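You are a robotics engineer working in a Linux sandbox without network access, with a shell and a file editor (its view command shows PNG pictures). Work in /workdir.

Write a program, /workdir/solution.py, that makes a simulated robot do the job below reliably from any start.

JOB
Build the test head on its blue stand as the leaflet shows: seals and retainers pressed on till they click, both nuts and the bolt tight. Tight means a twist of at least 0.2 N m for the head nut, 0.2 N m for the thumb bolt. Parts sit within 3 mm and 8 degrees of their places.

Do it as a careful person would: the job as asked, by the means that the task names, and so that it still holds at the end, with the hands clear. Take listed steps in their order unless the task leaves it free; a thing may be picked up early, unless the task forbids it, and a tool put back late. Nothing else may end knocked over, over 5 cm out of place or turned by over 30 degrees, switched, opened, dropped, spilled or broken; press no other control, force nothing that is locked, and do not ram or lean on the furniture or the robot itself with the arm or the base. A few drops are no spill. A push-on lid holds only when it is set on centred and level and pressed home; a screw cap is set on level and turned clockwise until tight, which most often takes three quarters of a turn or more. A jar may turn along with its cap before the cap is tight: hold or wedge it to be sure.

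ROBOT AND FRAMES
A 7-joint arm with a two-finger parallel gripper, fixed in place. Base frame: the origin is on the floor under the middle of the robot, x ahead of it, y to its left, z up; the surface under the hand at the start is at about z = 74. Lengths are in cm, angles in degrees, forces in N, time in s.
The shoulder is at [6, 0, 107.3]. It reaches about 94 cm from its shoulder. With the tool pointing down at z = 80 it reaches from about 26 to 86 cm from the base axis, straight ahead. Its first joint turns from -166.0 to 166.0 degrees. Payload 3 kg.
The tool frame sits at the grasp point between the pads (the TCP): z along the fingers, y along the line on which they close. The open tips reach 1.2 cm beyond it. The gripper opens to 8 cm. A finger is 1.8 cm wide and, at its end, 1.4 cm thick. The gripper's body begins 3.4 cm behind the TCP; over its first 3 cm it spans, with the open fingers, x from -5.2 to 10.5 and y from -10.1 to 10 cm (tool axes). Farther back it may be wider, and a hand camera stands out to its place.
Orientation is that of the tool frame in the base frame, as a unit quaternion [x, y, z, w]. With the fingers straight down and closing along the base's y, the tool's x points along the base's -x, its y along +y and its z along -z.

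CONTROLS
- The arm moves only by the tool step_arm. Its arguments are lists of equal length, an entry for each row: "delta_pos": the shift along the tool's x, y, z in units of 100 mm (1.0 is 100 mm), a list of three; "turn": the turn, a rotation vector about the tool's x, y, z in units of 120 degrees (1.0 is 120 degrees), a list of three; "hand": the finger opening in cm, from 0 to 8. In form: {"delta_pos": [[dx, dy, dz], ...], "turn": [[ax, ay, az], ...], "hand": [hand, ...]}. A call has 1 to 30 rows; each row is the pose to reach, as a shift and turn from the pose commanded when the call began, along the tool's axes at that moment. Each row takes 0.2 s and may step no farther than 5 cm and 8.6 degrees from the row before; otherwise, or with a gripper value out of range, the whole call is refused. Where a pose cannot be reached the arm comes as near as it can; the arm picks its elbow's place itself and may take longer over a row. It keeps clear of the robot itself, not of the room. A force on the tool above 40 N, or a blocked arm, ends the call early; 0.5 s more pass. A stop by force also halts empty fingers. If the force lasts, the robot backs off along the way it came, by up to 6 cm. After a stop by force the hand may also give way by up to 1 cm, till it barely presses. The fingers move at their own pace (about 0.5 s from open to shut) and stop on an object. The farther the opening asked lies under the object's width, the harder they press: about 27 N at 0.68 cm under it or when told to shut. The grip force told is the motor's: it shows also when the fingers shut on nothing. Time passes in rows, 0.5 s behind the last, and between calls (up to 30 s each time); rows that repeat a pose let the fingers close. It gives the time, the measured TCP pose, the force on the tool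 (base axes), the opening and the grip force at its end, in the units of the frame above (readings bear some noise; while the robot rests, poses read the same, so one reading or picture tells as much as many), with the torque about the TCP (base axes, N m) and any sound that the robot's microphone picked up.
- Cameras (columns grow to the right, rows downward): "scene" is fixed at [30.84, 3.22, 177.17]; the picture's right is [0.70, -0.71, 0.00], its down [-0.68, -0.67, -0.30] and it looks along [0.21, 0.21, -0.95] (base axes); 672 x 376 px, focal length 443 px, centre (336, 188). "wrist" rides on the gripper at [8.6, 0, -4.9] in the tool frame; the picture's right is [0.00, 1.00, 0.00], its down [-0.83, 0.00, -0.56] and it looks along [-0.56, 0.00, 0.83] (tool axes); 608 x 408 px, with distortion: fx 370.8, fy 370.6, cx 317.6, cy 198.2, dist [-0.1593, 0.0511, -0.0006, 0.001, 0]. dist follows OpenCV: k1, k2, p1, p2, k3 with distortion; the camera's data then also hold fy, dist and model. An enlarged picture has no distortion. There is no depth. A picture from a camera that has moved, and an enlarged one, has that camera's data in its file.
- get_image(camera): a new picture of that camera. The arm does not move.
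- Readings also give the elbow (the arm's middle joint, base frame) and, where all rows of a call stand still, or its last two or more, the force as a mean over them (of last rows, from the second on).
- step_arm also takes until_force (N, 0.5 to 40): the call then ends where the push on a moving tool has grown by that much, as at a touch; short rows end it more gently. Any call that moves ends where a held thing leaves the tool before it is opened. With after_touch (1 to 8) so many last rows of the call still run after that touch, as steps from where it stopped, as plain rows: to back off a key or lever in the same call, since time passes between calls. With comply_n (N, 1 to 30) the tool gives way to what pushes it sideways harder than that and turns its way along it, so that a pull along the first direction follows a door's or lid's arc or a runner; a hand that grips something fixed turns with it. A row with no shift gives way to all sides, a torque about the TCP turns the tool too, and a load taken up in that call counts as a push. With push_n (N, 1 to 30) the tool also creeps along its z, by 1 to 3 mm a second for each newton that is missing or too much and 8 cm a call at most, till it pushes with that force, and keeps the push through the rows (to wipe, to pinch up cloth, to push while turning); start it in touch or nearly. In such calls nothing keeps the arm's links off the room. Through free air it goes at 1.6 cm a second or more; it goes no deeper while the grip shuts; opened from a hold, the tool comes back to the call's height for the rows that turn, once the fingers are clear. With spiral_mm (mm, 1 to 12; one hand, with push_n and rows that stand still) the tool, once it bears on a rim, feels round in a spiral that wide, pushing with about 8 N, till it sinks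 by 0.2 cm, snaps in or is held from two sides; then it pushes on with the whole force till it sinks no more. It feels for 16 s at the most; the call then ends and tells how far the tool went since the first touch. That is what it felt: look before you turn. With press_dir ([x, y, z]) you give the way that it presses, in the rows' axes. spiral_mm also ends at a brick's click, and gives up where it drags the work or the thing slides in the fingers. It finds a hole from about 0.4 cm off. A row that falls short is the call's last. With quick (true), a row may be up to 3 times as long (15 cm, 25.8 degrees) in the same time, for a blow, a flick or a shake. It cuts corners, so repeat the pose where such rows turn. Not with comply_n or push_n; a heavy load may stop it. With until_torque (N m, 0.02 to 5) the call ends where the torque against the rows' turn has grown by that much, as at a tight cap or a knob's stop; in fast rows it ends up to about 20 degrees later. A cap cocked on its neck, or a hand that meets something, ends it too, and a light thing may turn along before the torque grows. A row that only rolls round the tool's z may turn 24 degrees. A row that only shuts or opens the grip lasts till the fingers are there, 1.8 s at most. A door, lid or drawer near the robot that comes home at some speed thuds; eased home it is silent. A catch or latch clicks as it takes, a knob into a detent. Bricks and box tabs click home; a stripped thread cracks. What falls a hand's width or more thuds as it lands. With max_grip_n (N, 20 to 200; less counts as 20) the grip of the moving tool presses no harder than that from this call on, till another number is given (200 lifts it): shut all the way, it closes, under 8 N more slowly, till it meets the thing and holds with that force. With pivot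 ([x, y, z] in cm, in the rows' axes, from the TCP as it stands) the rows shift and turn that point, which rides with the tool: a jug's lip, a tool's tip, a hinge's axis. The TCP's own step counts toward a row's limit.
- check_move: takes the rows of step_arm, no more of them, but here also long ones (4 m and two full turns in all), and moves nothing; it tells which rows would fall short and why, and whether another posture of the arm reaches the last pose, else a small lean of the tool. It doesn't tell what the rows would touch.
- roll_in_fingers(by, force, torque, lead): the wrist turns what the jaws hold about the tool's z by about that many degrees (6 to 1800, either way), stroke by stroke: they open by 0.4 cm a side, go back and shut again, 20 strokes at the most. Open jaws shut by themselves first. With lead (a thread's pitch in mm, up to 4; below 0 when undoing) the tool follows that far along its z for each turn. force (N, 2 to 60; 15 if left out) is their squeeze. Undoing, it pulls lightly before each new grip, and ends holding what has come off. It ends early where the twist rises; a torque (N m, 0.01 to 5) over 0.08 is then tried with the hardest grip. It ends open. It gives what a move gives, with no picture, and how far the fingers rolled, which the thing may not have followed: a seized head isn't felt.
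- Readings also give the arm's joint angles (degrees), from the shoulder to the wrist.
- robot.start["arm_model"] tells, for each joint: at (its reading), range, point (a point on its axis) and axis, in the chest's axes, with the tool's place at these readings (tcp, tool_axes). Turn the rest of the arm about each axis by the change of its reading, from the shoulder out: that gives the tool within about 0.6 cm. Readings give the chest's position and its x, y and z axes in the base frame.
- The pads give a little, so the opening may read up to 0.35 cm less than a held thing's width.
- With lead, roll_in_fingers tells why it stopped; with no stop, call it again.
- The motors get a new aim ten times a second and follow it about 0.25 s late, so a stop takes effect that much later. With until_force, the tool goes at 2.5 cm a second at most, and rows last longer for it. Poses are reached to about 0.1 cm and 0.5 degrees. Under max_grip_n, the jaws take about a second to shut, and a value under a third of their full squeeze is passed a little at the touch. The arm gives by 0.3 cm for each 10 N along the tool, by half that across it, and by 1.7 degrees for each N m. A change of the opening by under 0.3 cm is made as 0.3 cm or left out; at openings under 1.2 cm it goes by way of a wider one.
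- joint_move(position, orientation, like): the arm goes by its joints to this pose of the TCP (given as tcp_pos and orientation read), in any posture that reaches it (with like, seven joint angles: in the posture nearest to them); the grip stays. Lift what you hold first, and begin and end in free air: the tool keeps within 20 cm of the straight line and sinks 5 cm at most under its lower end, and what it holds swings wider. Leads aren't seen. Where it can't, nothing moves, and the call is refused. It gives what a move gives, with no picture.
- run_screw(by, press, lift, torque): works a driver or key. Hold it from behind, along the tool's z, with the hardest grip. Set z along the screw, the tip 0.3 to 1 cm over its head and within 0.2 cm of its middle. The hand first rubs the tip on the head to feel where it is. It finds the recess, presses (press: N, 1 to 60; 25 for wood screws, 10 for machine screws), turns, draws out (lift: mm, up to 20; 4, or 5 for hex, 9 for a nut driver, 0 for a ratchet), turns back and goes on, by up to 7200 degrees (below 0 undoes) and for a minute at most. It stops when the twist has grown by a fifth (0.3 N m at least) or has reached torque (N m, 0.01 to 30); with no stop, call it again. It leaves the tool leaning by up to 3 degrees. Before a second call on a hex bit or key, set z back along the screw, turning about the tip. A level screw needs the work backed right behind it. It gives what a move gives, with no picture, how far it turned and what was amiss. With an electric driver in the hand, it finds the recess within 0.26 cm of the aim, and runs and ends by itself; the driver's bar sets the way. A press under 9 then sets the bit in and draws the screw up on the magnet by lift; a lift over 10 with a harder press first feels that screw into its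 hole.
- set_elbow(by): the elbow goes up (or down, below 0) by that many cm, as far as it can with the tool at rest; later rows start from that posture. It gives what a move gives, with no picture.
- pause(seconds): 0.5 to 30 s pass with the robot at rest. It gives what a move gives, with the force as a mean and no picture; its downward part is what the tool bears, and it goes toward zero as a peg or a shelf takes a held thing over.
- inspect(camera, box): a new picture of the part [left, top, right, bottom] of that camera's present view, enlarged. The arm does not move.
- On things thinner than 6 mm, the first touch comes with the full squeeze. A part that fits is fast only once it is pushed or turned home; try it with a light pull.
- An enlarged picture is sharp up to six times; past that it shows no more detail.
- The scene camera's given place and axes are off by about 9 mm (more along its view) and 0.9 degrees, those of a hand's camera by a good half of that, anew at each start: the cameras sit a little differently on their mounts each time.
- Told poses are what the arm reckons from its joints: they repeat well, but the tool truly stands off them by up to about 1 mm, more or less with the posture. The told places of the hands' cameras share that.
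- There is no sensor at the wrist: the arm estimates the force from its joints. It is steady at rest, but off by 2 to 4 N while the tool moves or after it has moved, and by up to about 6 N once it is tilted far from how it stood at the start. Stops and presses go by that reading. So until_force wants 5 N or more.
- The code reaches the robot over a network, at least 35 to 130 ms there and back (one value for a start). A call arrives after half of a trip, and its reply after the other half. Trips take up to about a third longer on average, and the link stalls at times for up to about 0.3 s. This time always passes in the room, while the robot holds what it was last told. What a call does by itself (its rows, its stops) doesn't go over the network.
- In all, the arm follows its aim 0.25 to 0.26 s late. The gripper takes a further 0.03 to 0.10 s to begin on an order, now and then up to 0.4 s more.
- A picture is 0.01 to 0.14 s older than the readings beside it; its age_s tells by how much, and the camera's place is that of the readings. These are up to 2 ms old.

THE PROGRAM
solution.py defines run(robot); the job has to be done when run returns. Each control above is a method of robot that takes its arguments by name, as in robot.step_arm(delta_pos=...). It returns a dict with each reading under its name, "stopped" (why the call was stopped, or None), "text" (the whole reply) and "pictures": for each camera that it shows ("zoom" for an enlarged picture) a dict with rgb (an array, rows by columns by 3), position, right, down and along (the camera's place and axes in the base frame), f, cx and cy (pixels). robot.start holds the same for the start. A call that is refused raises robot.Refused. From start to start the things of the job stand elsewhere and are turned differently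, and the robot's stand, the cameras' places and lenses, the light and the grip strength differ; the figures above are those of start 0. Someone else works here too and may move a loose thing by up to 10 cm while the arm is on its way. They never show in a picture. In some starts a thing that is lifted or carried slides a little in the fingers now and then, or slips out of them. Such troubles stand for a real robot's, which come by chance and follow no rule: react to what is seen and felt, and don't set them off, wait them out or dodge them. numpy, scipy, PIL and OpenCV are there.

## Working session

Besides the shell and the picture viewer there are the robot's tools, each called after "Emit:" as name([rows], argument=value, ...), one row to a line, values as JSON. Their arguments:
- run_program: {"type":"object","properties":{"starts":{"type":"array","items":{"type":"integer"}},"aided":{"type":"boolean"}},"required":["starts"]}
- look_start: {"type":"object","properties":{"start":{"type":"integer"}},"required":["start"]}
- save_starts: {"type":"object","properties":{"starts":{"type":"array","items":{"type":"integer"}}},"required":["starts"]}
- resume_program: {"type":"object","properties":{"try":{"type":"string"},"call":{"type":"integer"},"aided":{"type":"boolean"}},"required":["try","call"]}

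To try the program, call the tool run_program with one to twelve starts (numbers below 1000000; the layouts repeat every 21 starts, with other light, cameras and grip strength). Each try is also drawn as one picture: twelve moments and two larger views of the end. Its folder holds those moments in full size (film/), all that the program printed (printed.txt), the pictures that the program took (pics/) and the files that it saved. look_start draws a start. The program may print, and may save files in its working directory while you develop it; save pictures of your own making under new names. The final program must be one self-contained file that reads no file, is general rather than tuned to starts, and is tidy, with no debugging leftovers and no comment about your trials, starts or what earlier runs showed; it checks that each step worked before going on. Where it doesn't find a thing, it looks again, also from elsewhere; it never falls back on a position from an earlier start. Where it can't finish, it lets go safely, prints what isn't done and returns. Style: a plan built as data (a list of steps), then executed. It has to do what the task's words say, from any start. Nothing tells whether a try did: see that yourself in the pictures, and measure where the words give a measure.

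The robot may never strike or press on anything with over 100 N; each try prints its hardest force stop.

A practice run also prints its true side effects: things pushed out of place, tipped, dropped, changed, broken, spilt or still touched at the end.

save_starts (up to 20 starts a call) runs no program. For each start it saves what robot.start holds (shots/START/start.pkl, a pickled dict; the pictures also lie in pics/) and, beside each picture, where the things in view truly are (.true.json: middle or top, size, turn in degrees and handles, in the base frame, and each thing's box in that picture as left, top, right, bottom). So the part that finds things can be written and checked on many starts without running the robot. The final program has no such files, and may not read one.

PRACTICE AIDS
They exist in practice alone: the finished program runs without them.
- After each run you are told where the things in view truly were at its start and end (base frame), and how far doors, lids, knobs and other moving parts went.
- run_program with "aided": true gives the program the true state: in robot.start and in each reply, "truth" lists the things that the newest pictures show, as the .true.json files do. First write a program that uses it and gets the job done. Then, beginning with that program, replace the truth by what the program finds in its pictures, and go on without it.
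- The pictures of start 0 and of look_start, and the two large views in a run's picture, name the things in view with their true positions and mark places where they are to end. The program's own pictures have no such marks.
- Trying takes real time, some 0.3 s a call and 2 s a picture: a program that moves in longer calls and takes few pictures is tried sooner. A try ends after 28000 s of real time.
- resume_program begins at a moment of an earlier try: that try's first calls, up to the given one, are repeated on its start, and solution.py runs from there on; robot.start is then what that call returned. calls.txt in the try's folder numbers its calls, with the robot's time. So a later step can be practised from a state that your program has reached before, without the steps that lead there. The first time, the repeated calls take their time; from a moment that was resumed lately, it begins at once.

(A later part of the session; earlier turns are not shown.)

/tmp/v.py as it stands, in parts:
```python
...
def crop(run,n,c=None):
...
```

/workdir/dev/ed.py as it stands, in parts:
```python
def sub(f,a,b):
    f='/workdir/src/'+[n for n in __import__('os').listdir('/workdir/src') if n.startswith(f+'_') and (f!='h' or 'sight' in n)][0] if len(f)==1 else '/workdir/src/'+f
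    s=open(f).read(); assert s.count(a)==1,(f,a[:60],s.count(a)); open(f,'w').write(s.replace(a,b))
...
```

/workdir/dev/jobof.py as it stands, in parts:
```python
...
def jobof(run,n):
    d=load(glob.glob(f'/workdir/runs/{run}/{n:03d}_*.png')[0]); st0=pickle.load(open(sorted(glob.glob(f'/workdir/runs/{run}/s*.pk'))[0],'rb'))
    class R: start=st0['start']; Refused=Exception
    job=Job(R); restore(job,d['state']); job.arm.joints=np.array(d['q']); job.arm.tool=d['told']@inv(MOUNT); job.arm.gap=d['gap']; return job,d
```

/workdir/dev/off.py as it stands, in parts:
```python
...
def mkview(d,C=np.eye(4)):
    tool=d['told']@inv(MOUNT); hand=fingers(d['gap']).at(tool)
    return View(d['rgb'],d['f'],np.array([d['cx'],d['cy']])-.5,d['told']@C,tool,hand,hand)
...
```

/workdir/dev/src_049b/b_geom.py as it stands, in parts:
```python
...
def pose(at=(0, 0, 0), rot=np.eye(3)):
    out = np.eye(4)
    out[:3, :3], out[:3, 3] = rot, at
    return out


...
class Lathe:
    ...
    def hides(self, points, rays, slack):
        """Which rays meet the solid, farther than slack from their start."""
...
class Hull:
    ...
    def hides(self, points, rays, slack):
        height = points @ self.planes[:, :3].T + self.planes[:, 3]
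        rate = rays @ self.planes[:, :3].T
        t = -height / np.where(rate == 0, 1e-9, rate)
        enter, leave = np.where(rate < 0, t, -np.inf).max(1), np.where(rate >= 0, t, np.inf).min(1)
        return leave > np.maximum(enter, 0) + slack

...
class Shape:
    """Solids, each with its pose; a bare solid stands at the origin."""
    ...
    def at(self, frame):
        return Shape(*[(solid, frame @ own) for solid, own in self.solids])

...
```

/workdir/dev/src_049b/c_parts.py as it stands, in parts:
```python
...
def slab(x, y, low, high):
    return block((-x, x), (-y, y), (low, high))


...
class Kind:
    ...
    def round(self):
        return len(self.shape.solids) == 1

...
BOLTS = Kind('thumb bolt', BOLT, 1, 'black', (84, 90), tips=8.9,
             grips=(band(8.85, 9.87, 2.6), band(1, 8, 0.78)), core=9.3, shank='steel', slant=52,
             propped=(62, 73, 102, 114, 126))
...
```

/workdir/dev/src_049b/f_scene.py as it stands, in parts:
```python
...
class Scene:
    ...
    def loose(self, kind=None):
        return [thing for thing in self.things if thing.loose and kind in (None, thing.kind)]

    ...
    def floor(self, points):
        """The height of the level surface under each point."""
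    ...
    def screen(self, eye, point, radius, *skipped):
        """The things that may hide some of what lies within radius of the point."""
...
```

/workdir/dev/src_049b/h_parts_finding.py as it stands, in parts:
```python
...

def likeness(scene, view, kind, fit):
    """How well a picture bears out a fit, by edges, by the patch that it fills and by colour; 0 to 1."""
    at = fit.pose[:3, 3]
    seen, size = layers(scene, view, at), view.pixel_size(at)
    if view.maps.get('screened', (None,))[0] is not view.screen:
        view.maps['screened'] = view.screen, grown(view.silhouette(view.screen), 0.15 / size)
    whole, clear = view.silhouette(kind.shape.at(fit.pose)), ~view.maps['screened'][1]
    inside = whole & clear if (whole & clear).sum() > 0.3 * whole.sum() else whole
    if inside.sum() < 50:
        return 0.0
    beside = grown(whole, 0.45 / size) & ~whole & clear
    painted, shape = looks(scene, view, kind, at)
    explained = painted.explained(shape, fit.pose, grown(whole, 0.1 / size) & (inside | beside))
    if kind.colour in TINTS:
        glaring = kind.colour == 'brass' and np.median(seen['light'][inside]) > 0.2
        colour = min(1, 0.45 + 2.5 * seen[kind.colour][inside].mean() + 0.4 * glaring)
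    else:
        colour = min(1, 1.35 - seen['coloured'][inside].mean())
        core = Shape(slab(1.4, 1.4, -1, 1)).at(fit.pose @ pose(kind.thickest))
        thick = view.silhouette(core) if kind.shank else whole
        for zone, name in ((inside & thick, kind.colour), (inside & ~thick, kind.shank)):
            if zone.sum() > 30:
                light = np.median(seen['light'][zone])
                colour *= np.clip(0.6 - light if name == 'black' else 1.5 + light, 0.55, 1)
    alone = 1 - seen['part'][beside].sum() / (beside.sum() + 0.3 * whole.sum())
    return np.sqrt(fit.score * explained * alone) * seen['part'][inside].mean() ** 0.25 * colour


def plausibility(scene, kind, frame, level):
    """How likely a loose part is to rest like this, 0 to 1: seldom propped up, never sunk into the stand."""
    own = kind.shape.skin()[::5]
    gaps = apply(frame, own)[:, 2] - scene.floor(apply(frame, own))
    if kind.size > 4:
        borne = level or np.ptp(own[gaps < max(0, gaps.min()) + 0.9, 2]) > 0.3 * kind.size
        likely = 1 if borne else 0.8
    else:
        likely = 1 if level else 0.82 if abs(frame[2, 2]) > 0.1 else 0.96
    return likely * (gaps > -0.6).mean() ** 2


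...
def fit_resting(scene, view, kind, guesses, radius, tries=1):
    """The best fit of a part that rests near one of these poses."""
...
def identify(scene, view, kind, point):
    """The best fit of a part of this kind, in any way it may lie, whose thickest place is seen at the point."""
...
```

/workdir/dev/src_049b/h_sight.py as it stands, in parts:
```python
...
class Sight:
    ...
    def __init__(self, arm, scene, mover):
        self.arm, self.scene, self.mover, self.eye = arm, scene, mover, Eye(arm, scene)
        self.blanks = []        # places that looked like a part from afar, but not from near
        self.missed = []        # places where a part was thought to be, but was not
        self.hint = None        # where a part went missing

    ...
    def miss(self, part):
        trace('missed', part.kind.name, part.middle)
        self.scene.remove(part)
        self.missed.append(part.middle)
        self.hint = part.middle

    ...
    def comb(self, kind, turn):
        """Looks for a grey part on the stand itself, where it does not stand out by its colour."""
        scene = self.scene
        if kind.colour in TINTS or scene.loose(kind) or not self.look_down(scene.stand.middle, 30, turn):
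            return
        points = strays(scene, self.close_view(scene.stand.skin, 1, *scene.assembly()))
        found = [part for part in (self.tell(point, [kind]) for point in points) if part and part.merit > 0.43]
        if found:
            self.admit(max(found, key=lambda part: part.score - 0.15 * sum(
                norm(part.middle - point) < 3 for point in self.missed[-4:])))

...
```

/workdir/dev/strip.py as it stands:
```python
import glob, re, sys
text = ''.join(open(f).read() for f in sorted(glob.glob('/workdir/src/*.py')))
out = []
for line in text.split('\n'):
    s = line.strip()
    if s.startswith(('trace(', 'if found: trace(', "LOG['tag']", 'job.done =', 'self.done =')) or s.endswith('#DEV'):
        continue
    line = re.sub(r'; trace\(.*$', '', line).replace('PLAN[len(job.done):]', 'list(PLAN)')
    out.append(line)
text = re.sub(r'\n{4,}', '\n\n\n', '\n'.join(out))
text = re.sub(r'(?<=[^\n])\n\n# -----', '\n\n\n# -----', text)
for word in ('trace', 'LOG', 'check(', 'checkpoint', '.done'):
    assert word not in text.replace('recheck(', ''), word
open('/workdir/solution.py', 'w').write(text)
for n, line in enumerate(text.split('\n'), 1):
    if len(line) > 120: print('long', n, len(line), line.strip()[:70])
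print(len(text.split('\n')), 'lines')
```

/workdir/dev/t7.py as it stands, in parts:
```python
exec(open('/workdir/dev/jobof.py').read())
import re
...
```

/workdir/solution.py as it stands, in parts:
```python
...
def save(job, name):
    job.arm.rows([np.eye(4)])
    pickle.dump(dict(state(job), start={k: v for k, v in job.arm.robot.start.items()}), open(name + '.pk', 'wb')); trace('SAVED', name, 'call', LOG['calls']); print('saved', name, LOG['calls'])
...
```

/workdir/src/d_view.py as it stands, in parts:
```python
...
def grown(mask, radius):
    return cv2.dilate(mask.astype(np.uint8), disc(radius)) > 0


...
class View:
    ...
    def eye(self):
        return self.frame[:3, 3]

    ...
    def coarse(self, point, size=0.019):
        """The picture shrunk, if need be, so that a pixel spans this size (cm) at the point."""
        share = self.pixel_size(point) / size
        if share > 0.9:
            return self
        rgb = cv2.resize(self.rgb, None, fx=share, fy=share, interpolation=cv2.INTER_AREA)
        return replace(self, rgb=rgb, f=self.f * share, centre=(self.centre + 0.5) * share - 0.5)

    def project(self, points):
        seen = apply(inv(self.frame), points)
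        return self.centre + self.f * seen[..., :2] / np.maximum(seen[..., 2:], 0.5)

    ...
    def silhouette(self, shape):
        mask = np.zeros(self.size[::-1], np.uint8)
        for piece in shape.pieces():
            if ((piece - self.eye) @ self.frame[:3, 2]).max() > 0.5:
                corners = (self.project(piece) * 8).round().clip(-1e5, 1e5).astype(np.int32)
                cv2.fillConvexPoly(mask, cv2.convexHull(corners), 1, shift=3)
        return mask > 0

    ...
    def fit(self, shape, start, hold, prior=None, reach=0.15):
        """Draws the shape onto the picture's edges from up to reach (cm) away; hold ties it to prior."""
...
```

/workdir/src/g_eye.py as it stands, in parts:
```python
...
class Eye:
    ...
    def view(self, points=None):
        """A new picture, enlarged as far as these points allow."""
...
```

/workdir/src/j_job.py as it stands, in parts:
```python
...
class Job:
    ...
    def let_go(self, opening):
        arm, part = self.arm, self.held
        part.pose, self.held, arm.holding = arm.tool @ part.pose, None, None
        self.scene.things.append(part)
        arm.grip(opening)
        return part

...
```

```bash
cd /workdir && cp -r src dev/src_051 && python3 - <<'EOF'
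exec(open('/workdir/dev/ed.py').read())
sub('h_parts_finding.py', """    beside = grown(whole, 0.45 / size) & ~whole & clear
""", """    core = fit.pose @ pose(kind.thickest)
    thick = whole & view.silhouette(Shape((slab(1.4, 1.4, -1, 1), core))) if kind.shank else whole
    if kind is BOLTS and not view.screen.hides(core[None, :3, 3], view.eye)[0]:
        inside = inside | thick     # its shank mirrors the bench, so its knob has to count
    beside = grown(whole, 0.45 / size) & ~whole & clear
""")
sub('h_parts_finding.py', """        core = Shape(slab(1.4, 1.4, -1, 1)).at(fit.pose @ pose(kind.thickest))
        thick = view.silhouette(core) if kind.shank else whole
""", "")
sub('h', "        self.missed = []        # places where a part was thought to be, but was not", "        self.missed = []        # parts that were not where they were thought to be")
sub('h', "        self.missed.append(part.middle)", "        self.missed.append(part)")
sub('h', "                norm(part.middle - point) < 3 for point in self.missed[-4:])))", "                norm(part.middle - other.middle) < 3 for other in self.missed[-4:])))")
sub('h', """        scene.things.append(part)
        spare =""", """        part.eyes = [eye for other in self.missed if norm(other.middle - part.middle) < 2 for eye in other.eyes][-3:]
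        scene.things.append(part)
        spare =""")
EOF
cat > /tmp/p5.py <<'EOF'
exec(open('/workdir/dev/jobof.py').read())
import re
new=likeness
src=open('/workdir/dev/src_051/h_parts_finding.py').read(); src=src[src.index('def likeness'):src.index('def plausibility')]; exec(src); old=likeness
def work(a):
    global likeness
    run,n,what,pt=a
    try: job,d=jobof(run,n)
    except Exception as e: return None
    sc=job.scene; out=[]
    for likeness in (old,new):
        v=mkview(d,job.sight.eye.correction)
        if what=='m':
            if not sc.loose(BOLTS): return None
            b=min(sc.loose(BOLTS),key=lambda b:norm(v.project(b.middle)-v.size/2)); v=v.coarse(b.middle); v.screen=v.hand+sc.screen(v.eye,b.middle,6,b)
            out.append(fit_resting(sc,v,BOLTS,[b.pose],0.9).score)
        else:
            p=np.r_[pt,75.0]; p[2]=sc.floor(p[None])[0]+0.5; v=v.coarse(p); v.screen=v.hand+sc.screen(v.eye,p,10.5)
            out.append(identify(sc,v,BOLTS,p).score)
    return (run,n,what,*np.round(out,2))
jobs=[]
for f in sorted(glob.glob('/workdir/runs/049_*/log.txt')+glob.glob('/workdir/runs/051_*/log.txt')):
    for l in open(f):
        m=re.match(r'\[\d+ \d+ (\d+)\] measure thumb bolt',l)
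        if m: jobs.append((f.split('/')[-2],int(m[1]),'m',None))
        m=re.match(r'\[\d+ \d+ (\d+)\]    tell \[ *([-\d.]+) +([-\d.]+) *\].* bolt ',l)
        if m: jobs.append((f.split('/')[-2],int(m[1]),'t',[float(m[2]),float(m[3])]))
ms=[j for j in jobs if j[2]=='m']; ts=[j for j in jobs if j[2]=='t']; print(len(ms),len(ts))
with Pool(2) as P: res=[r for r in P.map(work,ms+ts[::max(1,len(ts)//150)],2) if r]
print(len(res),'compared')
for r in res:
    if abs(r[3]-r[4])>0.03: print(*r)
EOF
OMP_NUM_THREADS=1 timeout 570 python3 /tmp/p5.py
```

```text
110 360
290 compared
051_start141 43 m 0.46 0.52
051_start141 46 m 0.45 0.41
051_start146 42 m 0.22 0.42
051_start146 46 m 0.19 0.42
051_start146 50 m 0.26 0.43
049_start105 175 t 0.24 0.29
049_start109 186 t 0.07 0.22
049_start109 493 t 0.22 0.17
049_start123 53 t 0.22 0.18
051_start138 56 t 0.09 0.14
051_start138 75 t 0.19 0.28
051_start139 18 t 0.26 0.19
051_start141 161 t 0.0 0.1
051_start144 25 t 0.26 0.19
051_start145 23 t 0.44 0.39
051_start146 44 t 0.28 0.49
```

```bash
cd /workdir && python3 dev/strip.py && python3 -c "import solution" && cp solution.py dev/clean_052.py && md5sum solution.py
```

```text
2443 lines
94ec1529102d23b5ac97843b59cb9a05  solution.py
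```

Emit:
run_program(starts=[148,149,150,151,152,153,154,155,156,157,158,167])

```text
start 148: the program ran to its end; ended at 1443 s after 604 calls; force stops 0; side effects: none; picture: runs/052_start148/film.png
truly, at the start (base frame, cm): bright intake valve middle [44.7, 63.6, 78.5], turned 25.0 degrees; black exhaust valve middle [63.0, 55.1, 78.5], turned -121.0 degrees; cylinder head middle [30.9, 50.6, 76.4], turned -58.0 degrees; spring seat middle [59.4, 22.6, 75.8], turned -45.0 degrees; valve spring middle [62.9, 38.1, 75.6], turned -50.0 degrees; spring seat middle [63.6, 26.9, 75.8], turned -45.0 degrees; valve spring middle [83.8, 10.3, 75.6], turned 45.0 degrees; rocker carrier middle [66.3, 48.2, 77.7], turned -92.0 degrees; stem seal middle [61.6, 7.7, 74.5], turned -27.0 degrees; spring retainer middle [87.8, 21.4, 75.3], turned -52.0 degrees; head nut middle [41.3, 32.2, 74.7], turned 44.0 degrees; stem seal middle [71.2, 23.1, 75.3], turned 7.0 degrees; spring retainer middle [67.3, 10.9, 75.3], turned 130.0 degrees; head nut middle [24.9, 77.4, 74.7], turned -121.0 degrees; thumb bolt middle [70.0, 33.6, 75.6], turned -176.0 degrees
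truly, at the end (base frame, cm): cylinder head middle [51.7, 44.6, 80.0], turned -45.0 degrees; spring seat middle [52.5, 42.4, 81.5], turned 8.0 degrees; valve spring middle [49.6, 45.5, 83.2], turned -96.0 degrees; lash cap middle [52.5, 42.5, 86.2], turned -160.0 degrees; spring seat middle [49.6, 45.5, 81.5], turned -52.0 degrees; valve spring middle [52.6, 42.5, 83.2], turned 99.0 degrees; lash cap middle [49.5, 45.4, 86.2], turned -69.0 degrees; rocker carrier middle [52.5, 45.5, 84.9], turned -44.0 degrees; spring retainer middle [49.5, 45.4, 85.0], turned -106.0 degrees; head nut middle [47.0, 49.2, 80.3], turned 110.0 degrees; spring retainer middle [52.5, 42.5, 85.0], turned 113.0 degrees; head nut middle [56.3, 39.9, 80.3], turned 118.0 degrees; thumb bolt middle [52.9, 45.8, 85.4], turned -164.0 degrees; leaflet middle [63.8, 74.8, 87.3], turned -42.0 degrees; kitting board middle [71.4, 22.0, 76.9], turned -45.0 degrees
put intake spring retainer: the fingers did not close on the spring retainer as meant
done

start 149: the program ran to its end; ended at 1417 s after 601 calls; force stops 1, the hardest at 40 N; side effects: none; picture: runs/052_start149/film.png
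truly, at the start (base frame, cm): bright intake valve middle [30.9, 31.6, 78.5], turned -138.0 degrees; black exhaust valve middle [46.5, 61.1, 78.5], turned 112.0 degrees; cylinder head middle [33.3, 45.2, 76.4], turned -17.0 degrees; spring seat middle [62.9, 5.0, 75.8], turned -45.0 degrees; valve spring middle [55.0, 7.1, 75.2], turned 51.0 degrees; lash cap middle [80.5, -19.1, 74.5], turned -86.0 degrees; spring seat middle [67.2, 9.2, 75.8], turned -45.0 degrees; valve spring middle [50.4, 15.9, 75.6], turned 33.0 degrees; lash cap middle [69.9, -11.9, 74.5], turned -81.0 degrees; rocker carrier middle [81.0, -3.8, 78.5], turned 8.0 degrees; stem seal middle [48.3, 22.7, 74.5], turned 13.0 degrees; spring retainer middle [85.7, -15.5, 74.5], turned 73.0 degrees; head nut middle [22.8, 34.5, 74.7], turned -49.0 degrees; stem seal middle [74.2, 7.4, 75.3], turned 136.0 degrees; spring retainer middle [67.9, 22.5, 74.5], turned -29.0 degrees; head nut middle [56.7, 48.2, 74.7], turned 53.0 degrees
truly, at the end (base frame, cm): cylinder head middle [55.2, 26.9, 80.0], turned -45.0 degrees; spring seat middle [53.0, 27.8, 81.5], turned -41.0 degrees; valve spring middle [56.1, 24.8, 83.2], turned 59.0 degrees; lash cap middle [56.0, 24.7, 86.2], turned -44.0 degrees; spring seat middle [56.0, 24.8, 81.5], turned -41.0 degrees; valve spring middle [53.0, 27.8, 83.2], turned 23.0 degrees; lash cap middle [53.0, 27.8, 86.2], turned -35.0 degrees; rocker carrier middle [56.0, 27.7, 84.9], turned -45.0 degrees; spring retainer middle [56.0, 24.8, 85.0], turned 167.0 degrees; head nut middle [50.5, 31.5, 80.3], turned -161.0 degrees; spring retainer middle [53.0, 27.8, 85.0], turned 35.0 degrees; head nut middle [59.8, 22.2, 80.3], turned -38.0 degrees; thumb bolt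 middle [56.4, 28.1, 85.4], turned 144.0 degrees; leaflet middle [83.2, 47.8, 87.3], turned -41.0 degrees; kitting board middle [75.0, 4.3, 76.9], turned -45.0 degrees
done

start 150: the program ran to its end; ended at 1313 s after 560 calls; force stops 0; side effects: none; picture: runs/052_start150/film.png
truly, at the start (base frame, cm): bright intake valve middle [46.4, 30.5, 78.5], turned 100.0 degrees; black exhaust valve middle [71.6, 2.0, 78.5], turned -20.0 degrees; cylinder head middle [49.9, 21.1, 76.4], turned -155.0 degrees; spring seat middle [48.0, -21.0, 75.8], turned -90.0 degrees; valve spring middle [63.3, -45.4, 75.2], turned 3.0 degrees; lash cap middle [77.3, 11.7, 74.5], turned 139.0 degrees; spring seat middle [54.0, -21.0, 75.8], turned -90.0 degrees; valve spring middle [52.2, -49.2, 75.6], turned 57.0 degrees; lash cap middle [53.4, 12.2, 74.5], turned -84.0 degrees; rocker carrier middle [79.5, -30.6, 77.7], turned 50.0 degrees; spring retainer middle [40.0, -14.2, 74.5], turned 42.0 degrees; head nut middle [64.0, 33.2, 74.7], turned 13.0 degrees; stem seal middle [68.4, -4.3, 74.5], turned 175.0 degrees; spring retainer middle [40.5, -34.7, 74.5], turned 39.0 degrees; head nut middle [43.1, 36.9, 74.7], turned 128.0 degrees; thumb bolt middle [45.8, -5.8, 74.9], turned -68.0 degrees
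truly, at the end (base frame, cm): cylinder head middle [58.0, -0.1, 80.0], turned -90.0 degrees; spring seat middle [57.1, 2.0, 81.5], turned -41.0 degrees; valve spring middle [57.1, -2.2, 83.2], turned -81.0 degrees; lash cap middle [57.1, -2.1, 86.2], turned 129.0 degrees; spring seat middle [57.1, -2.2, 81.5], turned -101.0 degrees; valve spring middle [57.1, 2.0, 83.2], turned 125.0 degrees; lash cap middle [57.2, 2.0, 86.2], turned -152.0 degrees; rocker carrier middle [59.1, -0.1, 84.9], turned -90.0 degrees; spring retainer middle [57.1, 2.0, 85.0], turned 73.0 degrees; head nut middle [58.0, -6.6, 80.3], turned -110.0 degrees; spring retainer middle [57.1, -2.1, 85.0], turned 118.0 degrees; head nut middle [58.0, 6.6, 80.3], turned 155.0 degrees; thumb bolt middle [59.7, -0.1, 85.4], turned 106.0 degrees; leaflet middle [90.5, 2.3, 87.3], turned -87.0 degrees; kitting board middle [56.0, -30.0, 76.9], turned -90.0 degrees
done

start 151: the program ran to its end; ended at 1363 s after 588 calls; force stops 1, the hardest at 40 N; side effects: none; picture: runs/052_start151/film.png
truly, at the start (base frame, cm): bright intake valve middle [10.0, 53.3, 78.5], turned 107.0 degrees; black exhaust valve middle [54.0, 42.7, 78.5], turned 148.0 degrees; cylinder head middle [29.5, 35.4, 76.4], turned 125.0 degrees; spring seat middle [54.7, 12.3, 75.8], turned -46.0 degrees; valve spring middle [89.9, 18.5, 75.6], turned 43.0 degrees; lash cap middle [57.2, 46.2, 74.5], turned 126.0 degrees; spring seat middle [59.0, 16.5, 75.8], turned -46.0 degrees; valve spring middle [47.0, 18.8, 75.6], turned 19.0 degrees; lash cap middle [82.4, 7.7, 74.6], turned 44.0 degrees; rocker carrier middle [77.9, 24.5, 77.7], turned 74.0 degrees; stem seal middle [55.9,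 22.5, 74.5], turned 132.0 degrees; spring retainer middle [66.5, -9.5, 74.5], turned 57.0 degrees; head nut middle [18.3, 57.8, 74.7], turned 6.0 degrees; stem seal middle [56.2, 2.1, 74.5], turned 114.0 degrees; spring retainer middle [78.6, 2.0, 74.5], turned -114.0 degrees; head nut middle [35.7, 53.4, 74.7], turned 77.0 degrees
truly, at the end (base frame, cm): cylinder head middle [48.0, 34.0, 80.0], turned -45.0 degrees; spring seat middle [45.9, 34.8, 81.5], turned -42.0 degrees; valve spring middle [49.0, 31.8, 83.2], turned 115.0 degrees; lash cap middle [45.9, 34.8, 86.2], turned 121.0 degrees; spring seat middle [48.9, 31.8, 81.5], turned -53.0 degrees; valve spring middle [45.9, 34.8, 83.2], turned 15.0 degrees; lash cap middle [48.9, 31.9, 86.2], turned 30.0 degrees; rocker carrier middle [48.8, 34.7, 84.9], turned -45.0 degrees; spring retainer middle [45.9, 34.8, 85.0], turned 115.0 degrees; head nut middle [43.4, 38.6, 80.3], turned 43.0 degrees; spring retainer middle [48.9, 31.8, 85.0], turned -79.0 degrees; head nut middle [52.7, 29.3, 80.3], turned -28.0 degrees; thumb bolt middle [49.2, 35.2, 85.4], turned 160.0 degrees; leaflet middle [74.6, 53.6, 87.3], turned -40.0 degrees; kitting board middle [66.7, 11.4, 76.9], turned -46.0 degrees
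done

start 152: the program ran to its end; ended at 1335 s after 576 calls; force stops 1, the hardest at 40 N; side effects: none; picture: runs/052_start152/film.png
truly, at the start (base frame, cm): bright intake valve middle [45.6, 75.3, 78.5], turned -23.0 degrees; black exhaust valve middle [36.2, 33.5, 78.5], turned -125.0 degrees; cylinder head middle [28.0, 56.0, 76.4], turned 100.0 degrees; spring seat middle [59.4, 8.5, 75.8], turned -45.0 degrees; valve spring middle [82.1, 19.1, 75.6], turned 99.0 degrees; lash cap middle [94.2, 2.7, 74.5], turned 156.0 degrees; spring seat middle [63.6, 12.7, 75.8], turned -45.0 degrees; valve spring middle [74.8, 26.3, 75.6], turned -29.0 degrees; lash cap middle [77.9, 7.4, 75.3], turned 19.0 degrees; rocker carrier middle [83.2, -10.1, 77.7], turned 163.0 degrees; stem seal middle [53.4, 3.6, 74.5], turned -58.0 degrees; spring retainer middle [48.1, 11.7, 74.5], turned -155.0 degrees; head nut middle [48.0, 43.2, 74.7], turned -81.0 degrees; stem seal middle [71.9, 6.2, 75.3], turned 74.0 degrees; spring retainer middle [46.4, 20.4, 74.5], turned -2.0 degrees; head nut middle [42.5, 46.1, 74.7], turned 158.0 degrees
truly, at the end (base frame, cm): cylinder head middle [51.6, 30.4, 80.0], turned -45.0 degrees; spring seat middle [52.5, 28.3, 81.5], turned -40.0 degrees; valve spring middle [52.5, 28.3, 83.2], turned 81.0 degrees; lash cap middle [49.5, 31.3, 86.2], turned 12.0 degrees; spring seat middle [49.4, 31.3, 81.5], turned -41.0 degrees; valve spring middle [49.5, 31.3, 83.2], turned -36.0 degrees; lash cap middle [52.4, 28.3, 86.2], turned 45.0 degrees; rocker carrier middle [52.4, 31.3, 84.9], turned -45.0 degrees; spring retainer middle [49.5, 31.3, 85.0], turned -143.0 degrees; head nut middle [56.3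, 25.7, 80.3], turned 168.0 degrees; spring retainer middle [52.5, 28.3, 85.0], turned -28.0 degrees; head nut middle [46.9, 35.1, 80.3], turned 57.0 degrees; thumb bolt middle [52.8, 31.6, 85.4], turned 176.0 degrees; leaflet middle [83.2, 46.1, 87.3], turned -53.0 degrees; kitting board middle [71.4, 7.8, 76.9], turned -45.0 degrees
done

start 153: the program ran to its end; ended at 1394 s after 587 calls; force stops 0; side effects: none; picture: runs/052_start153/film.png
truly, at the start (base frame, cm): bright intake valve middle [33.4, 42.5, 78.5], turned -103.0 degrees; black exhaust valve middle [57.5, 38.3, 78.5], turned -153.0 degrees; cylinder head middle [27.2, 54.0, 76.4], turned 12.0 degrees; spring seat middle [59.4, 8.5, 75.8], turned -45.0 degrees; valve spring middle [57.7, 19.8, 75.6], turned -62.0 degrees; lash cap middle [43.7, 23.0, 74.5], turned 175.0 degrees; spring seat middle [63.6, 12.7, 75.8], turned -45.0 degrees; valve spring middle [84.3, 22.6, 75.6], turned 77.0 degrees; lash cap middle [38.8, 30.2, 74.5], turned -105.0 degrees; rocker carrier middle [81.6, 2.7, 78.5], turned -59.0 degrees; stem seal middle [65.6, -1.0, 75.3], turned 61.0 degrees; spring retainer middle [64.3, 33.5, 74.5], turned 57.0 degrees; head nut middle [38.7, 38.2, 74.7], turned 95.0 degrees; stem seal middle [54.4, 2.4, 74.5], turned -72.0 degrees; spring retainer middle [90.0, 13.4, 74.5], turned 101.0 degrees; head nut middle [50.0, 42.7, 74.7], turned 58.0 degrees
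truly, at the end (base frame, cm): cylinder head middle [51.6, 30.5, 80.0], turned -45.0 degrees; spring seat middle [52.5, 28.4, 81.5], turned -31.0 degrees; valve spring middle [49.5, 31.4, 83.2], turned -8.0 degrees; lash cap middle [52.5, 28.4, 86.2], turned -180.0 degrees; spring seat middle [49.4, 31.3, 81.5], turned -34.0 degrees; valve spring middle [52.5, 28.4, 83.2], turned 154.0 degrees; lash cap middle [49.5, 31.3, 86.2], turned -111.0 degrees; rocker carrier middle [52.5, 31.3, 84.9], turned -45.0 degrees; spring retainer middle [49.5, 31.3, 85.0], turned 103.0 degrees; head nut middle [56.3, 25.7, 80.3], turned 25.0 degrees; spring retainer middle [52.5, 28.3, 85.0], turned -174.0 degrees; head nut middle [46.9, 35.1, 80.3], turned -24.0 degrees; thumb bolt middle [52.8, 31.7, 85.4], turned -171.0 degrees; leaflet middle [73.5, 51.8, 87.3], turned -30.0 degrees; kitting board middle [71.4, 7.8, 76.9], turned -45.0 degrees
done

start 154: the program ran to its end; ended at 1437 s after 618 calls; force stops 1, the hardest at 40 N; side effects: none; picture: runs/052_start154/film.png
truly, at the start (base frame, cm): bright intake valve middle [22.8, 54.8, 78.5], turned -129.0 degrees; black exhaust valve middle [37.8, 56.4, 78.5], turned 154.0 degrees; cylinder head middle [32.9, 81.0, 76.4], turned 137.0 degrees; spring seat middle [56.0, 16.9, 75.8], turned -45.0 degrees; valve spring middle [64.5, 48.0, 75.6], turned -59.0 degrees; spring seat middle [60.2, 21.2, 75.8], turned -45.0 degrees; valve spring middle [56.9, 6.5, 75.6], turned -36.0 degrees; rocker carrier middle [76.0, 16.7, 78.5], turned 157.0 degrees; spring retainer middle [54.2, 28.8, 74.5], turned -105.0 degrees; head nut middle [38.4, 38.7, 74.7], turned -143.0 degrees; stem seal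 middle [59.3, 2.7, 74.5], turned -87.0 degrees; spring retainer middle [73.3, 36.6, 74.5], turned -178.0 degrees; head nut middle [48.9, 62.7, 74.7], turned -27.0 degrees; thumb bolt middle [44.4, 22.9, 74.9], turned -129.0 degrees
truly, at the end (base frame, cm): cylinder head middle [48.1, 41.0, 80.0], turned -44.0 degrees; spring seat middle [48.9, 38.9, 81.5], turned -40.0 degrees; valve spring middle [46.0, 41.8, 83.2], turned -24.0 degrees; lash cap middle [46.0, 41.8, 86.2], turned -108.0 degrees; spring seat middle [45.9, 41.9, 81.5], turned -50.0 degrees; valve spring middle [48.9, 38.9, 83.2], turned -23.0 degrees; lash cap middle [49.0, 38.9, 86.2], turned 162.0 degrees; rocker carrier middle [48.9, 41.8, 84.9], turned -44.0 degrees; spring retainer middle [46.0, 41.9, 85.0], turned -29.0 degrees; head nut middle [43.4, 45.7, 80.3], turned 134.0 degrees; spring retainer middle [49.0, 38.9, 85.0], turned 157.0 degrees; head nut middle [52.7, 36.4, 80.3], turned -119.0 degrees; thumb bolt middle [49.3, 42.2, 85.4], turned -168.0 degrees; leaflet middle [66.8, 66.6, 87.3], turned -43.0 degrees; kitting board middle [68.0, 16.3, 76.9], turned -45.0 degrees
put cylinder head: it slipped in the fingers
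put intake valve spring: it slipped in the fingers
done

start 155: the program ran to its end; ended at 1323 s after 556 calls; force stops 0; side effects: none; picture: runs/052_start155/film.png
truly, at the start (base frame, cm): bright intake valve middle [42.8, 50.7, 78.5], turned 72.0 degrees; black exhaust valve middle [13.3, 73.8, 78.5], turned -23.0 degrees; cylinder head middle [38.0, 28.4, 76.4], turned -44.0 degrees; spring seat middle [48.8, 19.1, 75.8], turned -45.0 degrees; valve spring middle [52.3, 32.3, 75.6], turned 69.0 degrees; lash cap middle [53.2, 40.6, 74.5], turned -25.0 degrees; spring seat middle [53.0, 23.3, 75.8], turned -45.0 degrees; valve spring middle [77.1, 5.2, 75.6], turned 65.0 degrees; rocker carrier middle [76.0, 37.5, 77.7], turned -98.0 degrees; stem seal middle [48.6, 48.1, 74.5], turned 65.0 degrees; spring retainer middle [68.1, 33.8, 74.5], turned -159.0 degrees; head nut middle [15.4, 47.9, 74.7], turned -83.0 degrees; stem seal middle [56.1, 1.2, 74.5], turned 101.0 degrees; spring retainer middle [53.9, 13.2, 75.3], turned 177.0 degrees; head nut middle [26.7, 60.7, 74.7], turned -99.0 degrees; thumb bolt middle [62.6, 41.7, 74.9], turned 119.0 degrees
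truly, at the end (base frame, cm): cylinder head middle [41.0, 41.0, 80.0], turned -45.0 degrees; spring seat middle [41.9, 38.9, 81.5], turned -57.0 degrees; valve spring middle [38.9, 41.8, 83.2], turned 71.0 degrees; lash cap middle [41.9, 38.9, 86.2], turned -25.0 degrees; spring seat middle [38.8, 41.8, 81.5], turned 7.0 degrees; valve spring middle [41.8, 38.9, 83.2], turned 147.0 degrees; lash cap middle [38.9, 41.8, 86.2], turned 31.0 degrees; rocker carrier middle [41.8, 41.8, 84.9], turned -45.0 degrees; spring retainer middle [41.9, 38.9, 85.0], turned -146.0 degrees; head nut middle [36.3, 45.7, 80.3], turned -53.0 degrees; spring retainer middle [38.9, 41.8, 85.0], turned -148.0 degrees; head nut middle [45.7, 36.4, 80.3], turned 140.0 degrees; thumb bolt middle [42.2, 42.2, 85.4], turned -168.0 degrees; leaflet middle [57.9, 72.5, 87.3], turned -49.0 degrees; kitting board middle [60.8, 18.5, 76.9], turned -45.0 degrees
put exhaust spring seat: it slipped in the fingers
done

start 156: the program ran to its end; ended at 1447 s after 574 calls; force stops 0; side effects: none; picture: runs/052_start156/film.png
truly, at the start (base frame, cm): bright intake valve middle [17.5, 41.1, 78.5], turned 57.0 degrees; black exhaust valve middle [12.7, 58.9, 78.5], turned -165.0 degrees; cylinder head middle [31.6, 58.0, 76.4], turned -53.0 degrees; spring seat middle [35.0, 26.9, 75.8], turned -45.0 degrees; valve spring middle [43.0, 9.3, 75.6], turned -149.0 degrees; lash cap middle [43.2, 54.2, 74.5], turned 164.0 degrees; spring seat middle [39.2, 31.1, 75.8], turned -45.0 degrees; valve spring middle [54.8, 1.4, 75.6], turned -2.0 degrees; lash cap middle [59.6, 11.5, 74.5], turned 98.0 degrees; rocker carrier middle [67.9, 18.1, 77.7], turned -139.0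 degrees; stem seal middle [57.1, 23.8, 75.3], turned -57.0 degrees; spring retainer middle [15.5, 34.7, 74.5], turned 94.0 degrees; head nut middle [22.8, 74.4, 74.7], turned -160.0 degrees; stem seal middle [23.0, 29.1, 74.5], turned -139.0 degrees; spring retainer middle [67.1, 30.8, 74.5], turned -4.0 degrees; head nut middle [6.8, 60.6, 74.7], turned -34.0 degrees
truly, at the end (base frame, cm): cylinder head middle [26.9, 48.0, 80.0], turned -45.0 degrees; spring seat middle [27.7, 45.9, 81.5], turned -6.0 degrees; valve spring middle [24.7, 48.8, 83.2], turned -82.0 degrees; lash cap middle [27.8, 45.9, 86.2], turned 179.0 degrees; spring seat middle [24.7, 48.9, 81.5], turned -9.0 degrees; valve spring middle [27.7, 45.9, 83.2], turned 89.0 degrees; lash cap middle [24.8, 48.9, 86.2], turned 153.0 degrees; rocker carrier middle [27.6, 48.8, 84.9], turned -45.0 degrees; spring retainer middle [27.7, 45.9, 85.0], turned 112.0 degrees; head nut middle [22.2, 52.8, 80.3], turned -118.0 degrees; spring retainer middle [24.7, 48.9, 85.0], turned 31.0 degrees; head nut middle [31.5, 43.4, 80.3], turned -13.0 degrees; thumb bolt middle [28.1, 49.2, 85.4], turned -174.0 degrees; leaflet middle [45.7, 74.8, 87.3], turned -50.0 degrees; kitting board middle [47.0, 26.2, 76.9], turned -45.0 degrees
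done

start 157: the program ran to its end; ended at 1396 s after 583 calls; force stops 0; side effects: none; picture: runs/052_start157/film.png
truly, at the start (base frame, cm): bright intake valve middle [40.5, 58.7, 78.5], turned -162.0 degrees; black exhaust valve middle [19.9, 61.3, 78.5], turned -179.0 degrees; cylinder head middle [25.4, 42.3, 76.4], turned -69.0 degrees; spring seat middle [48.8, 19.1, 75.8], turned -45.0 degrees; valve spring middle [44.6, 12.4, 75.6], turned -116.0 degrees; lash cap middle [45.0, 48.4, 74.5], turned 67.0 degrees; spring seat middle [53.0, 23.3, 75.8], turned -45.0 degrees; valve spring middle [81.3, 35.0, 75.6], turned -8.0 degrees; lash cap middle [43.6, 52.2, 74.5], turned -143.0 degrees; rocker carrier middle [72.8, 37.8, 77.7], turned -57.0 degrees; stem seal middle [62.0, 7.2, 75.3], turned -7.0 degrees; spring retainer middle [70.6, 2.2, 74.5], turned 95.0 degrees; head nut middle [26.6, 60.2, 74.7], turned -82.0 degrees; stem seal middle [77.7, 16.2, 74.7], turned -132.0 degrees; spring retainer middle [57.0, 16.1, 75.3], turned -157.0 degrees; head nut middle [46.5, 61.7, 74.7], turned 140.0 degrees
truly, at the end (base frame, cm): cylinder head middle [41.0, 41.0, 80.0], turned -45.0 degrees; spring seat middle [41.9, 38.9, 81.5], turned 8.0 degrees; valve spring middle [38.9, 41.9, 83.2], turned -63.0 degrees; lash cap middle [38.9, 41.9, 86.2], turned -103.0 degrees; spring seat middle [38.8, 41.8, 81.5], turned 0.0 degrees; valve spring middle [41.9, 38.9, 83.2], turned -107.0 degrees; lash cap middle [41.9, 38.9, 86.2], turned -115.0 degrees; rocker carrier middle [41.8, 41.8, 84.9], turned -45.0 degrees; spring retainer middle [41.9, 38.9, 85.0], turned -180.0 degrees; head nut middle [45.7, 36.4, 80.3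], turned 164.0 degrees; spring retainer middle [38.9, 41.9, 85.0], turned -122.0 degrees; head nut middle [36.3, 45.7, 80.3], turned -167.0 degrees; thumb bolt middle [42.2, 42.2, 85.4], turned -172.0 degrees; leaflet middle [60.5, 68.9, 87.3], turned -48.0 degrees; kitting board middle [60.8, 18.4, 76.9], turned -45.0 degrees
done

start 158: the program ran to its end; ended at 1431 s after 606 calls; force stops 0; side effects: none; picture: runs/052_start158/film.png
truly, at the start (base frame, cm): bright intake valve middle [36.9, 34.2, 78.5], turned -131.0 degrees; black exhaust valve middle [41.4, 51.8, 78.5], turned -157.0 degrees; cylinder head middle [27.2, 44.5, 76.4], turned 162.0 degrees; spring seat middle [55.6, 18.8, 75.8], turned -45.0 degrees; valve spring middle [74.1, 34.6, 75.6], turned 177.0 degrees; lash cap middle [52.7, 25.5, 74.5], turned -101.0 degrees; spring seat middle [59.9, 23.0, 75.8], turned -45.0 degrees; valve spring middle [68.2, 8.1, 76.4], turned -62.0 degrees; lash cap middle [46.3, 23.1, 74.5], turned -103.0 degrees; rocker carrier middle [64.6, 40.2, 77.7], turned -160.0 degrees; stem seal middle [63.6, 16.7, 75.3], turned 64.0 degrees; spring retainer middle [47.9, 30.1, 74.5], turned 97.0 degrees; head nut middle [44.2, 64.0, 74.7], turned 151.0 degrees; stem seal middle [42.4, 23.9, 74.5], turned 141.0 degrees; spring retainer middle [69.1, -5.8, 74.5], turned -47.0 degrees; head nut middle [21.4, 68.6, 74.7], turned 99.0 degrees
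truly, at the end (base frame, cm): cylinder head middle [48.1, 41.1, 80.0], turned -45.0 degrees; spring seat middle [48.9, 39.0, 81.5], turned 0.0 degrees; valve spring middle [46.0, 42.0, 83.2], turned 175.0 degrees; lash cap middle [49.0, 39.0, 86.2], turned -95.0 degrees; spring seat middle [46.0, 42.0, 81.5], turned 4.0 degrees; valve spring middle [48.9, 39.0, 83.2], turned -65.0 degrees; lash cap middle [46.0, 41.9, 86.2], turned -87.0 degrees; rocker carrier middle [48.9, 41.9, 84.9], turned -45.0 degrees; spring retainer middle [46.0, 41.9, 85.0], turned 92.0 degrees; head nut middle [52.8, 36.3, 80.3], turned 46.0 degrees; spring retainer middle [49.0, 38.9, 85.0], turned 39.0 degrees; head nut middle [43.4, 45.7, 80.3], turned 137.0 degrees; thumb bolt middle [49.3, 42.3, 85.4], turned 155.0 degrees; leaflet middle [70.8, 64.2, 87.3], turned -38.0 degrees; kitting board middle [67.6, 18.1, 76.9], turned -45.0 degrees
put intake valve spring: it slipped in the fingers
put exhaust valve spring: it slipped in the fingers
put exhaust valve spring: it slipped in the fingers
done

start 167: the program ran to its end; ended at 1348 s after 559 calls; force stops 0; side effects: none; picture: runs/052_start167/film.png
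truly, at the start (base frame, cm): bright intake valve middle [60.4, 34.7, 78.5], turned -86.0 degrees; black exhaust valve middle [52.1, 53.4, 78.5], turned -152.0 degrees; cylinder head middle [33.4, 32.7, 76.4], turned -73.0 degrees; spring seat middle [63.6, 18.1, 75.8], turned -65.0 degrees; valve spring middle [67.8, 37.5, 75.6], turned -89.0 degrees; lash cap middle [64.1, 11.6, 75.3], turned 104.0 degrees; spring seat middle [69.1, 20.7, 75.8], turned -65.0 degrees; valve spring middle [54.2, 38.2, 75.6], turned -128.0 degrees; lash cap middle [41.8, 25.8, 74.5], turned 77.0 degrees; rocker carrier middle [64.6, -7.5, 77.7], turned -82.0 degrees; stem seal middle [80.5, -15.3, 74.5], turned -90.0 degrees; spring retainer middle [77.1, 24.0, 75.3], turned 132.0 degrees; head nut middle [46.1, 47.0, 74.7], turned 20.0 degrees; stem seal middle [92.4, 4.7, 74.5], turned -17.0 degrees; spring retainer middle [86.8, 12.1, 75.3], turned 84.0 degrees; head nut middle [42.9, 39.9, 74.7], turned 50.0 degrees
truly, at the end (base frame, cm): cylinder head middle [51.6, 30.4, 80.0], turned -45.0 degrees; spring seat middle [52.4, 28.3, 81.5], turned -70.0 degrees; valve spring middle [52.5, 28.3, 83.2], turned -120.0 degrees; lash cap middle [49.5, 31.3, 86.2], turned 130.0 degrees; spring seat middle [49.5, 31.2, 81.5], turned -67.0 degrees; valve spring middle [49.5, 31.3, 83.2], turned -149.0 degrees; lash cap middle [52.5, 28.3, 86.2], turned 70.0 degrees; rocker carrier middle [52.4, 31.2, 84.9], turned -45.0 degrees; spring retainer middle [49.5, 31.2, 85.0], turned 145.0 degrees; head nut middle [46.9, 35.1, 80.3], turned -79.0 degrees; spring retainer middle [52.5, 28.3, 85.0], turned 130.0 degrees; head nut middle [56.3, 25.7, 80.3], turned 6.0 degrees; thumb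 bolt middle [52.8, 31.6, 85.4], turned 175.0 degrees; leaflet middle [67.4, 60.3, 87.3], turned -43.0 degrees; kitting board middle [74.7, 13.4, 76.9], turned -65.0 degrees
done
```

```bash
cd /workdir && python3 - <<'EOF'
import glob,json,numpy as np
from PIL import Image,ImageDraw
runs=sorted(glob.glob('runs/052_start*')); W,H=330,222
end=Image.new('RGB',(W*4,H*3)); seal=Image.new('RGB',(W*4,H*3))
for k,r in enumerate(runs):
    f=Image.open(r+'/film.png').convert('RGB'); p=f.crop((662,600,1258,1000)).resize((W,H),Image.LANCZOS); ImageDraw.Draw(p).text((3,3),r[-3:],fill=(255,0,0)); end.paste(p,(W*(k%4),H*(k//4)))
    # the first picture over the stand that holds a red spring, after the green seals were put on
    best=None
    pics=sorted(glob.glob(r+'/pics/*_zoom.png'),key=lambda s:int(s.split('/')[-1].split('_')[0]))
    for q in pics[len(pics)//2:]:
        a=np.asarray(Image.open(q).convert('RGB').resize((152,102))).astype(int)
        g=((a[...,1]>a[...,0]*1.5+8)&(a[...,1]>a[...,2]*1.2)).sum(); red=((a[...,0]>a[...,1]*2.6+15)&(a[...,0]>a[...,2]*2.6)).sum()
        if g>25 and red>150: best=q; break
    if best:
        p=Image.open(best).convert('RGB').resize((W,H),Image.LANCZOS); ImageDraw.Draw(p).text((3,3),r[-3:]+' '+best.split('/')[-1],fill=(255,255,0)); seal.paste(p,(W*(k%4),H*(k//4)))
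end.save('/tmp/ends.png'); seal.save('/tmp/seals.png')
EOF
md5sum solution.py dev/clean_052.py; grep -n "open(\|import \|truth\|pickle\|start [0-9]\|TODO\|DEV" solution.py; grep -n "print(" solution.py; awk 'length>120' solution.py | wc -l
```

```text
94ec1529102d23b5ac97843b59cb9a05  solution.py
94ec1529102d23b5ac97843b59cb9a05  dev/clean_052.py
7:from collections import Counter
8:from dataclasses import dataclass, field, replace
9:from functools import cached_property
11:import cv2
12:import numpy as np
13:from numpy.linalg import inv, norm
14:from scipy.optimize import least_squares
15:from scipy.spatial import ConvexHull, KDTree
16:from scipy.spatial.transform import Rotation
2360:                print(f'while recovering: {trouble}')
2433:            print(f'{describe(step)}: {trouble}')
2438:    print('not done: ' + ', '.join(map(describe, left)) if left else 'done')
0
```

View /tmp/ends.png

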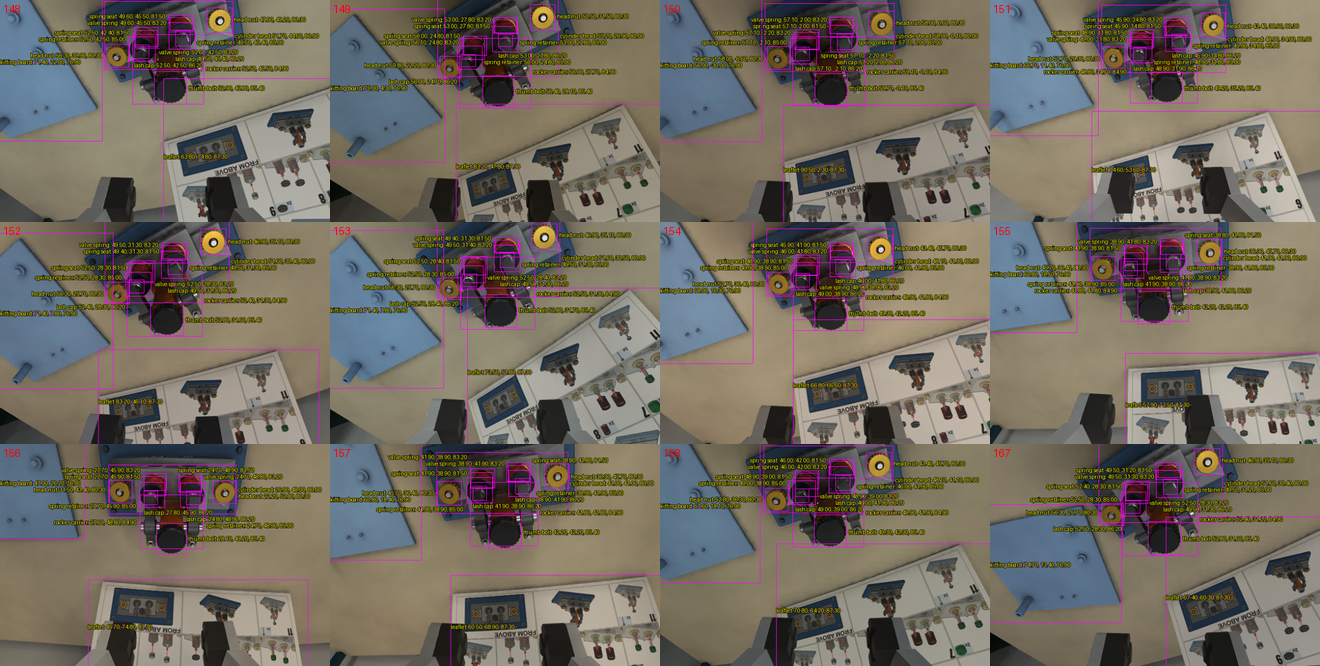

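View /tmp/seals.png

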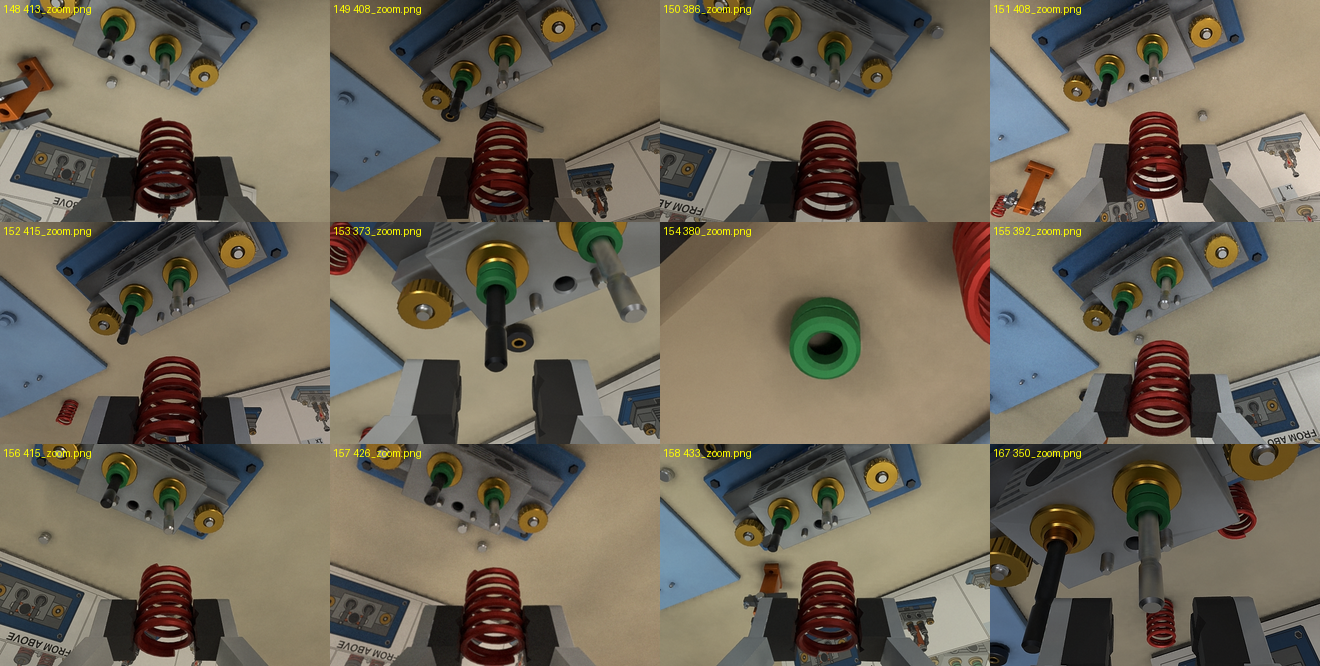

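```bash
cd /workdir && python3 - <<'EOF'
import glob,numpy as np
from PIL import Image,ImageDraw
W,H=330,222; im=Image.new('RGB',(W*4,H*2))
for k,(r,lo) in enumerate((('154',395),('167',365))):
    pics=sorted(glob.glob(f'runs/052_start{r}/pics/*_zoom.png'),key=lambda s:int(s.split('/')[-1].split('_')[0])); n=0
    for q in pics:
        if int(q.split('/')[-1].split('_')[0])<lo or n==4: continue
        a=np.asarray(Image.open(q).convert('RGB').resize((152,102))).astype(int)
        g=((a[...,1]>a[...,0]*1.5+8)&(a[...,1]>a[...,2]*1.2)).sum(); brass=((a[...,0]>a[...,2]*2.5+15)&(a[...,1]>a[...,2]*2)).sum()
        if g>20 and brass>60:
            p=Image.open(q).convert('RGB').resize((W,H),Image.LANCZOS); ImageDraw.Draw(p).text((3,3),r+' '+q.split('/')[-1],fill=(255,255,0)); im.paste(p,(W*n,H*k)); n+=1
im.save('/tmp/seals2.png')
EOF
```

```text
(no output)
```

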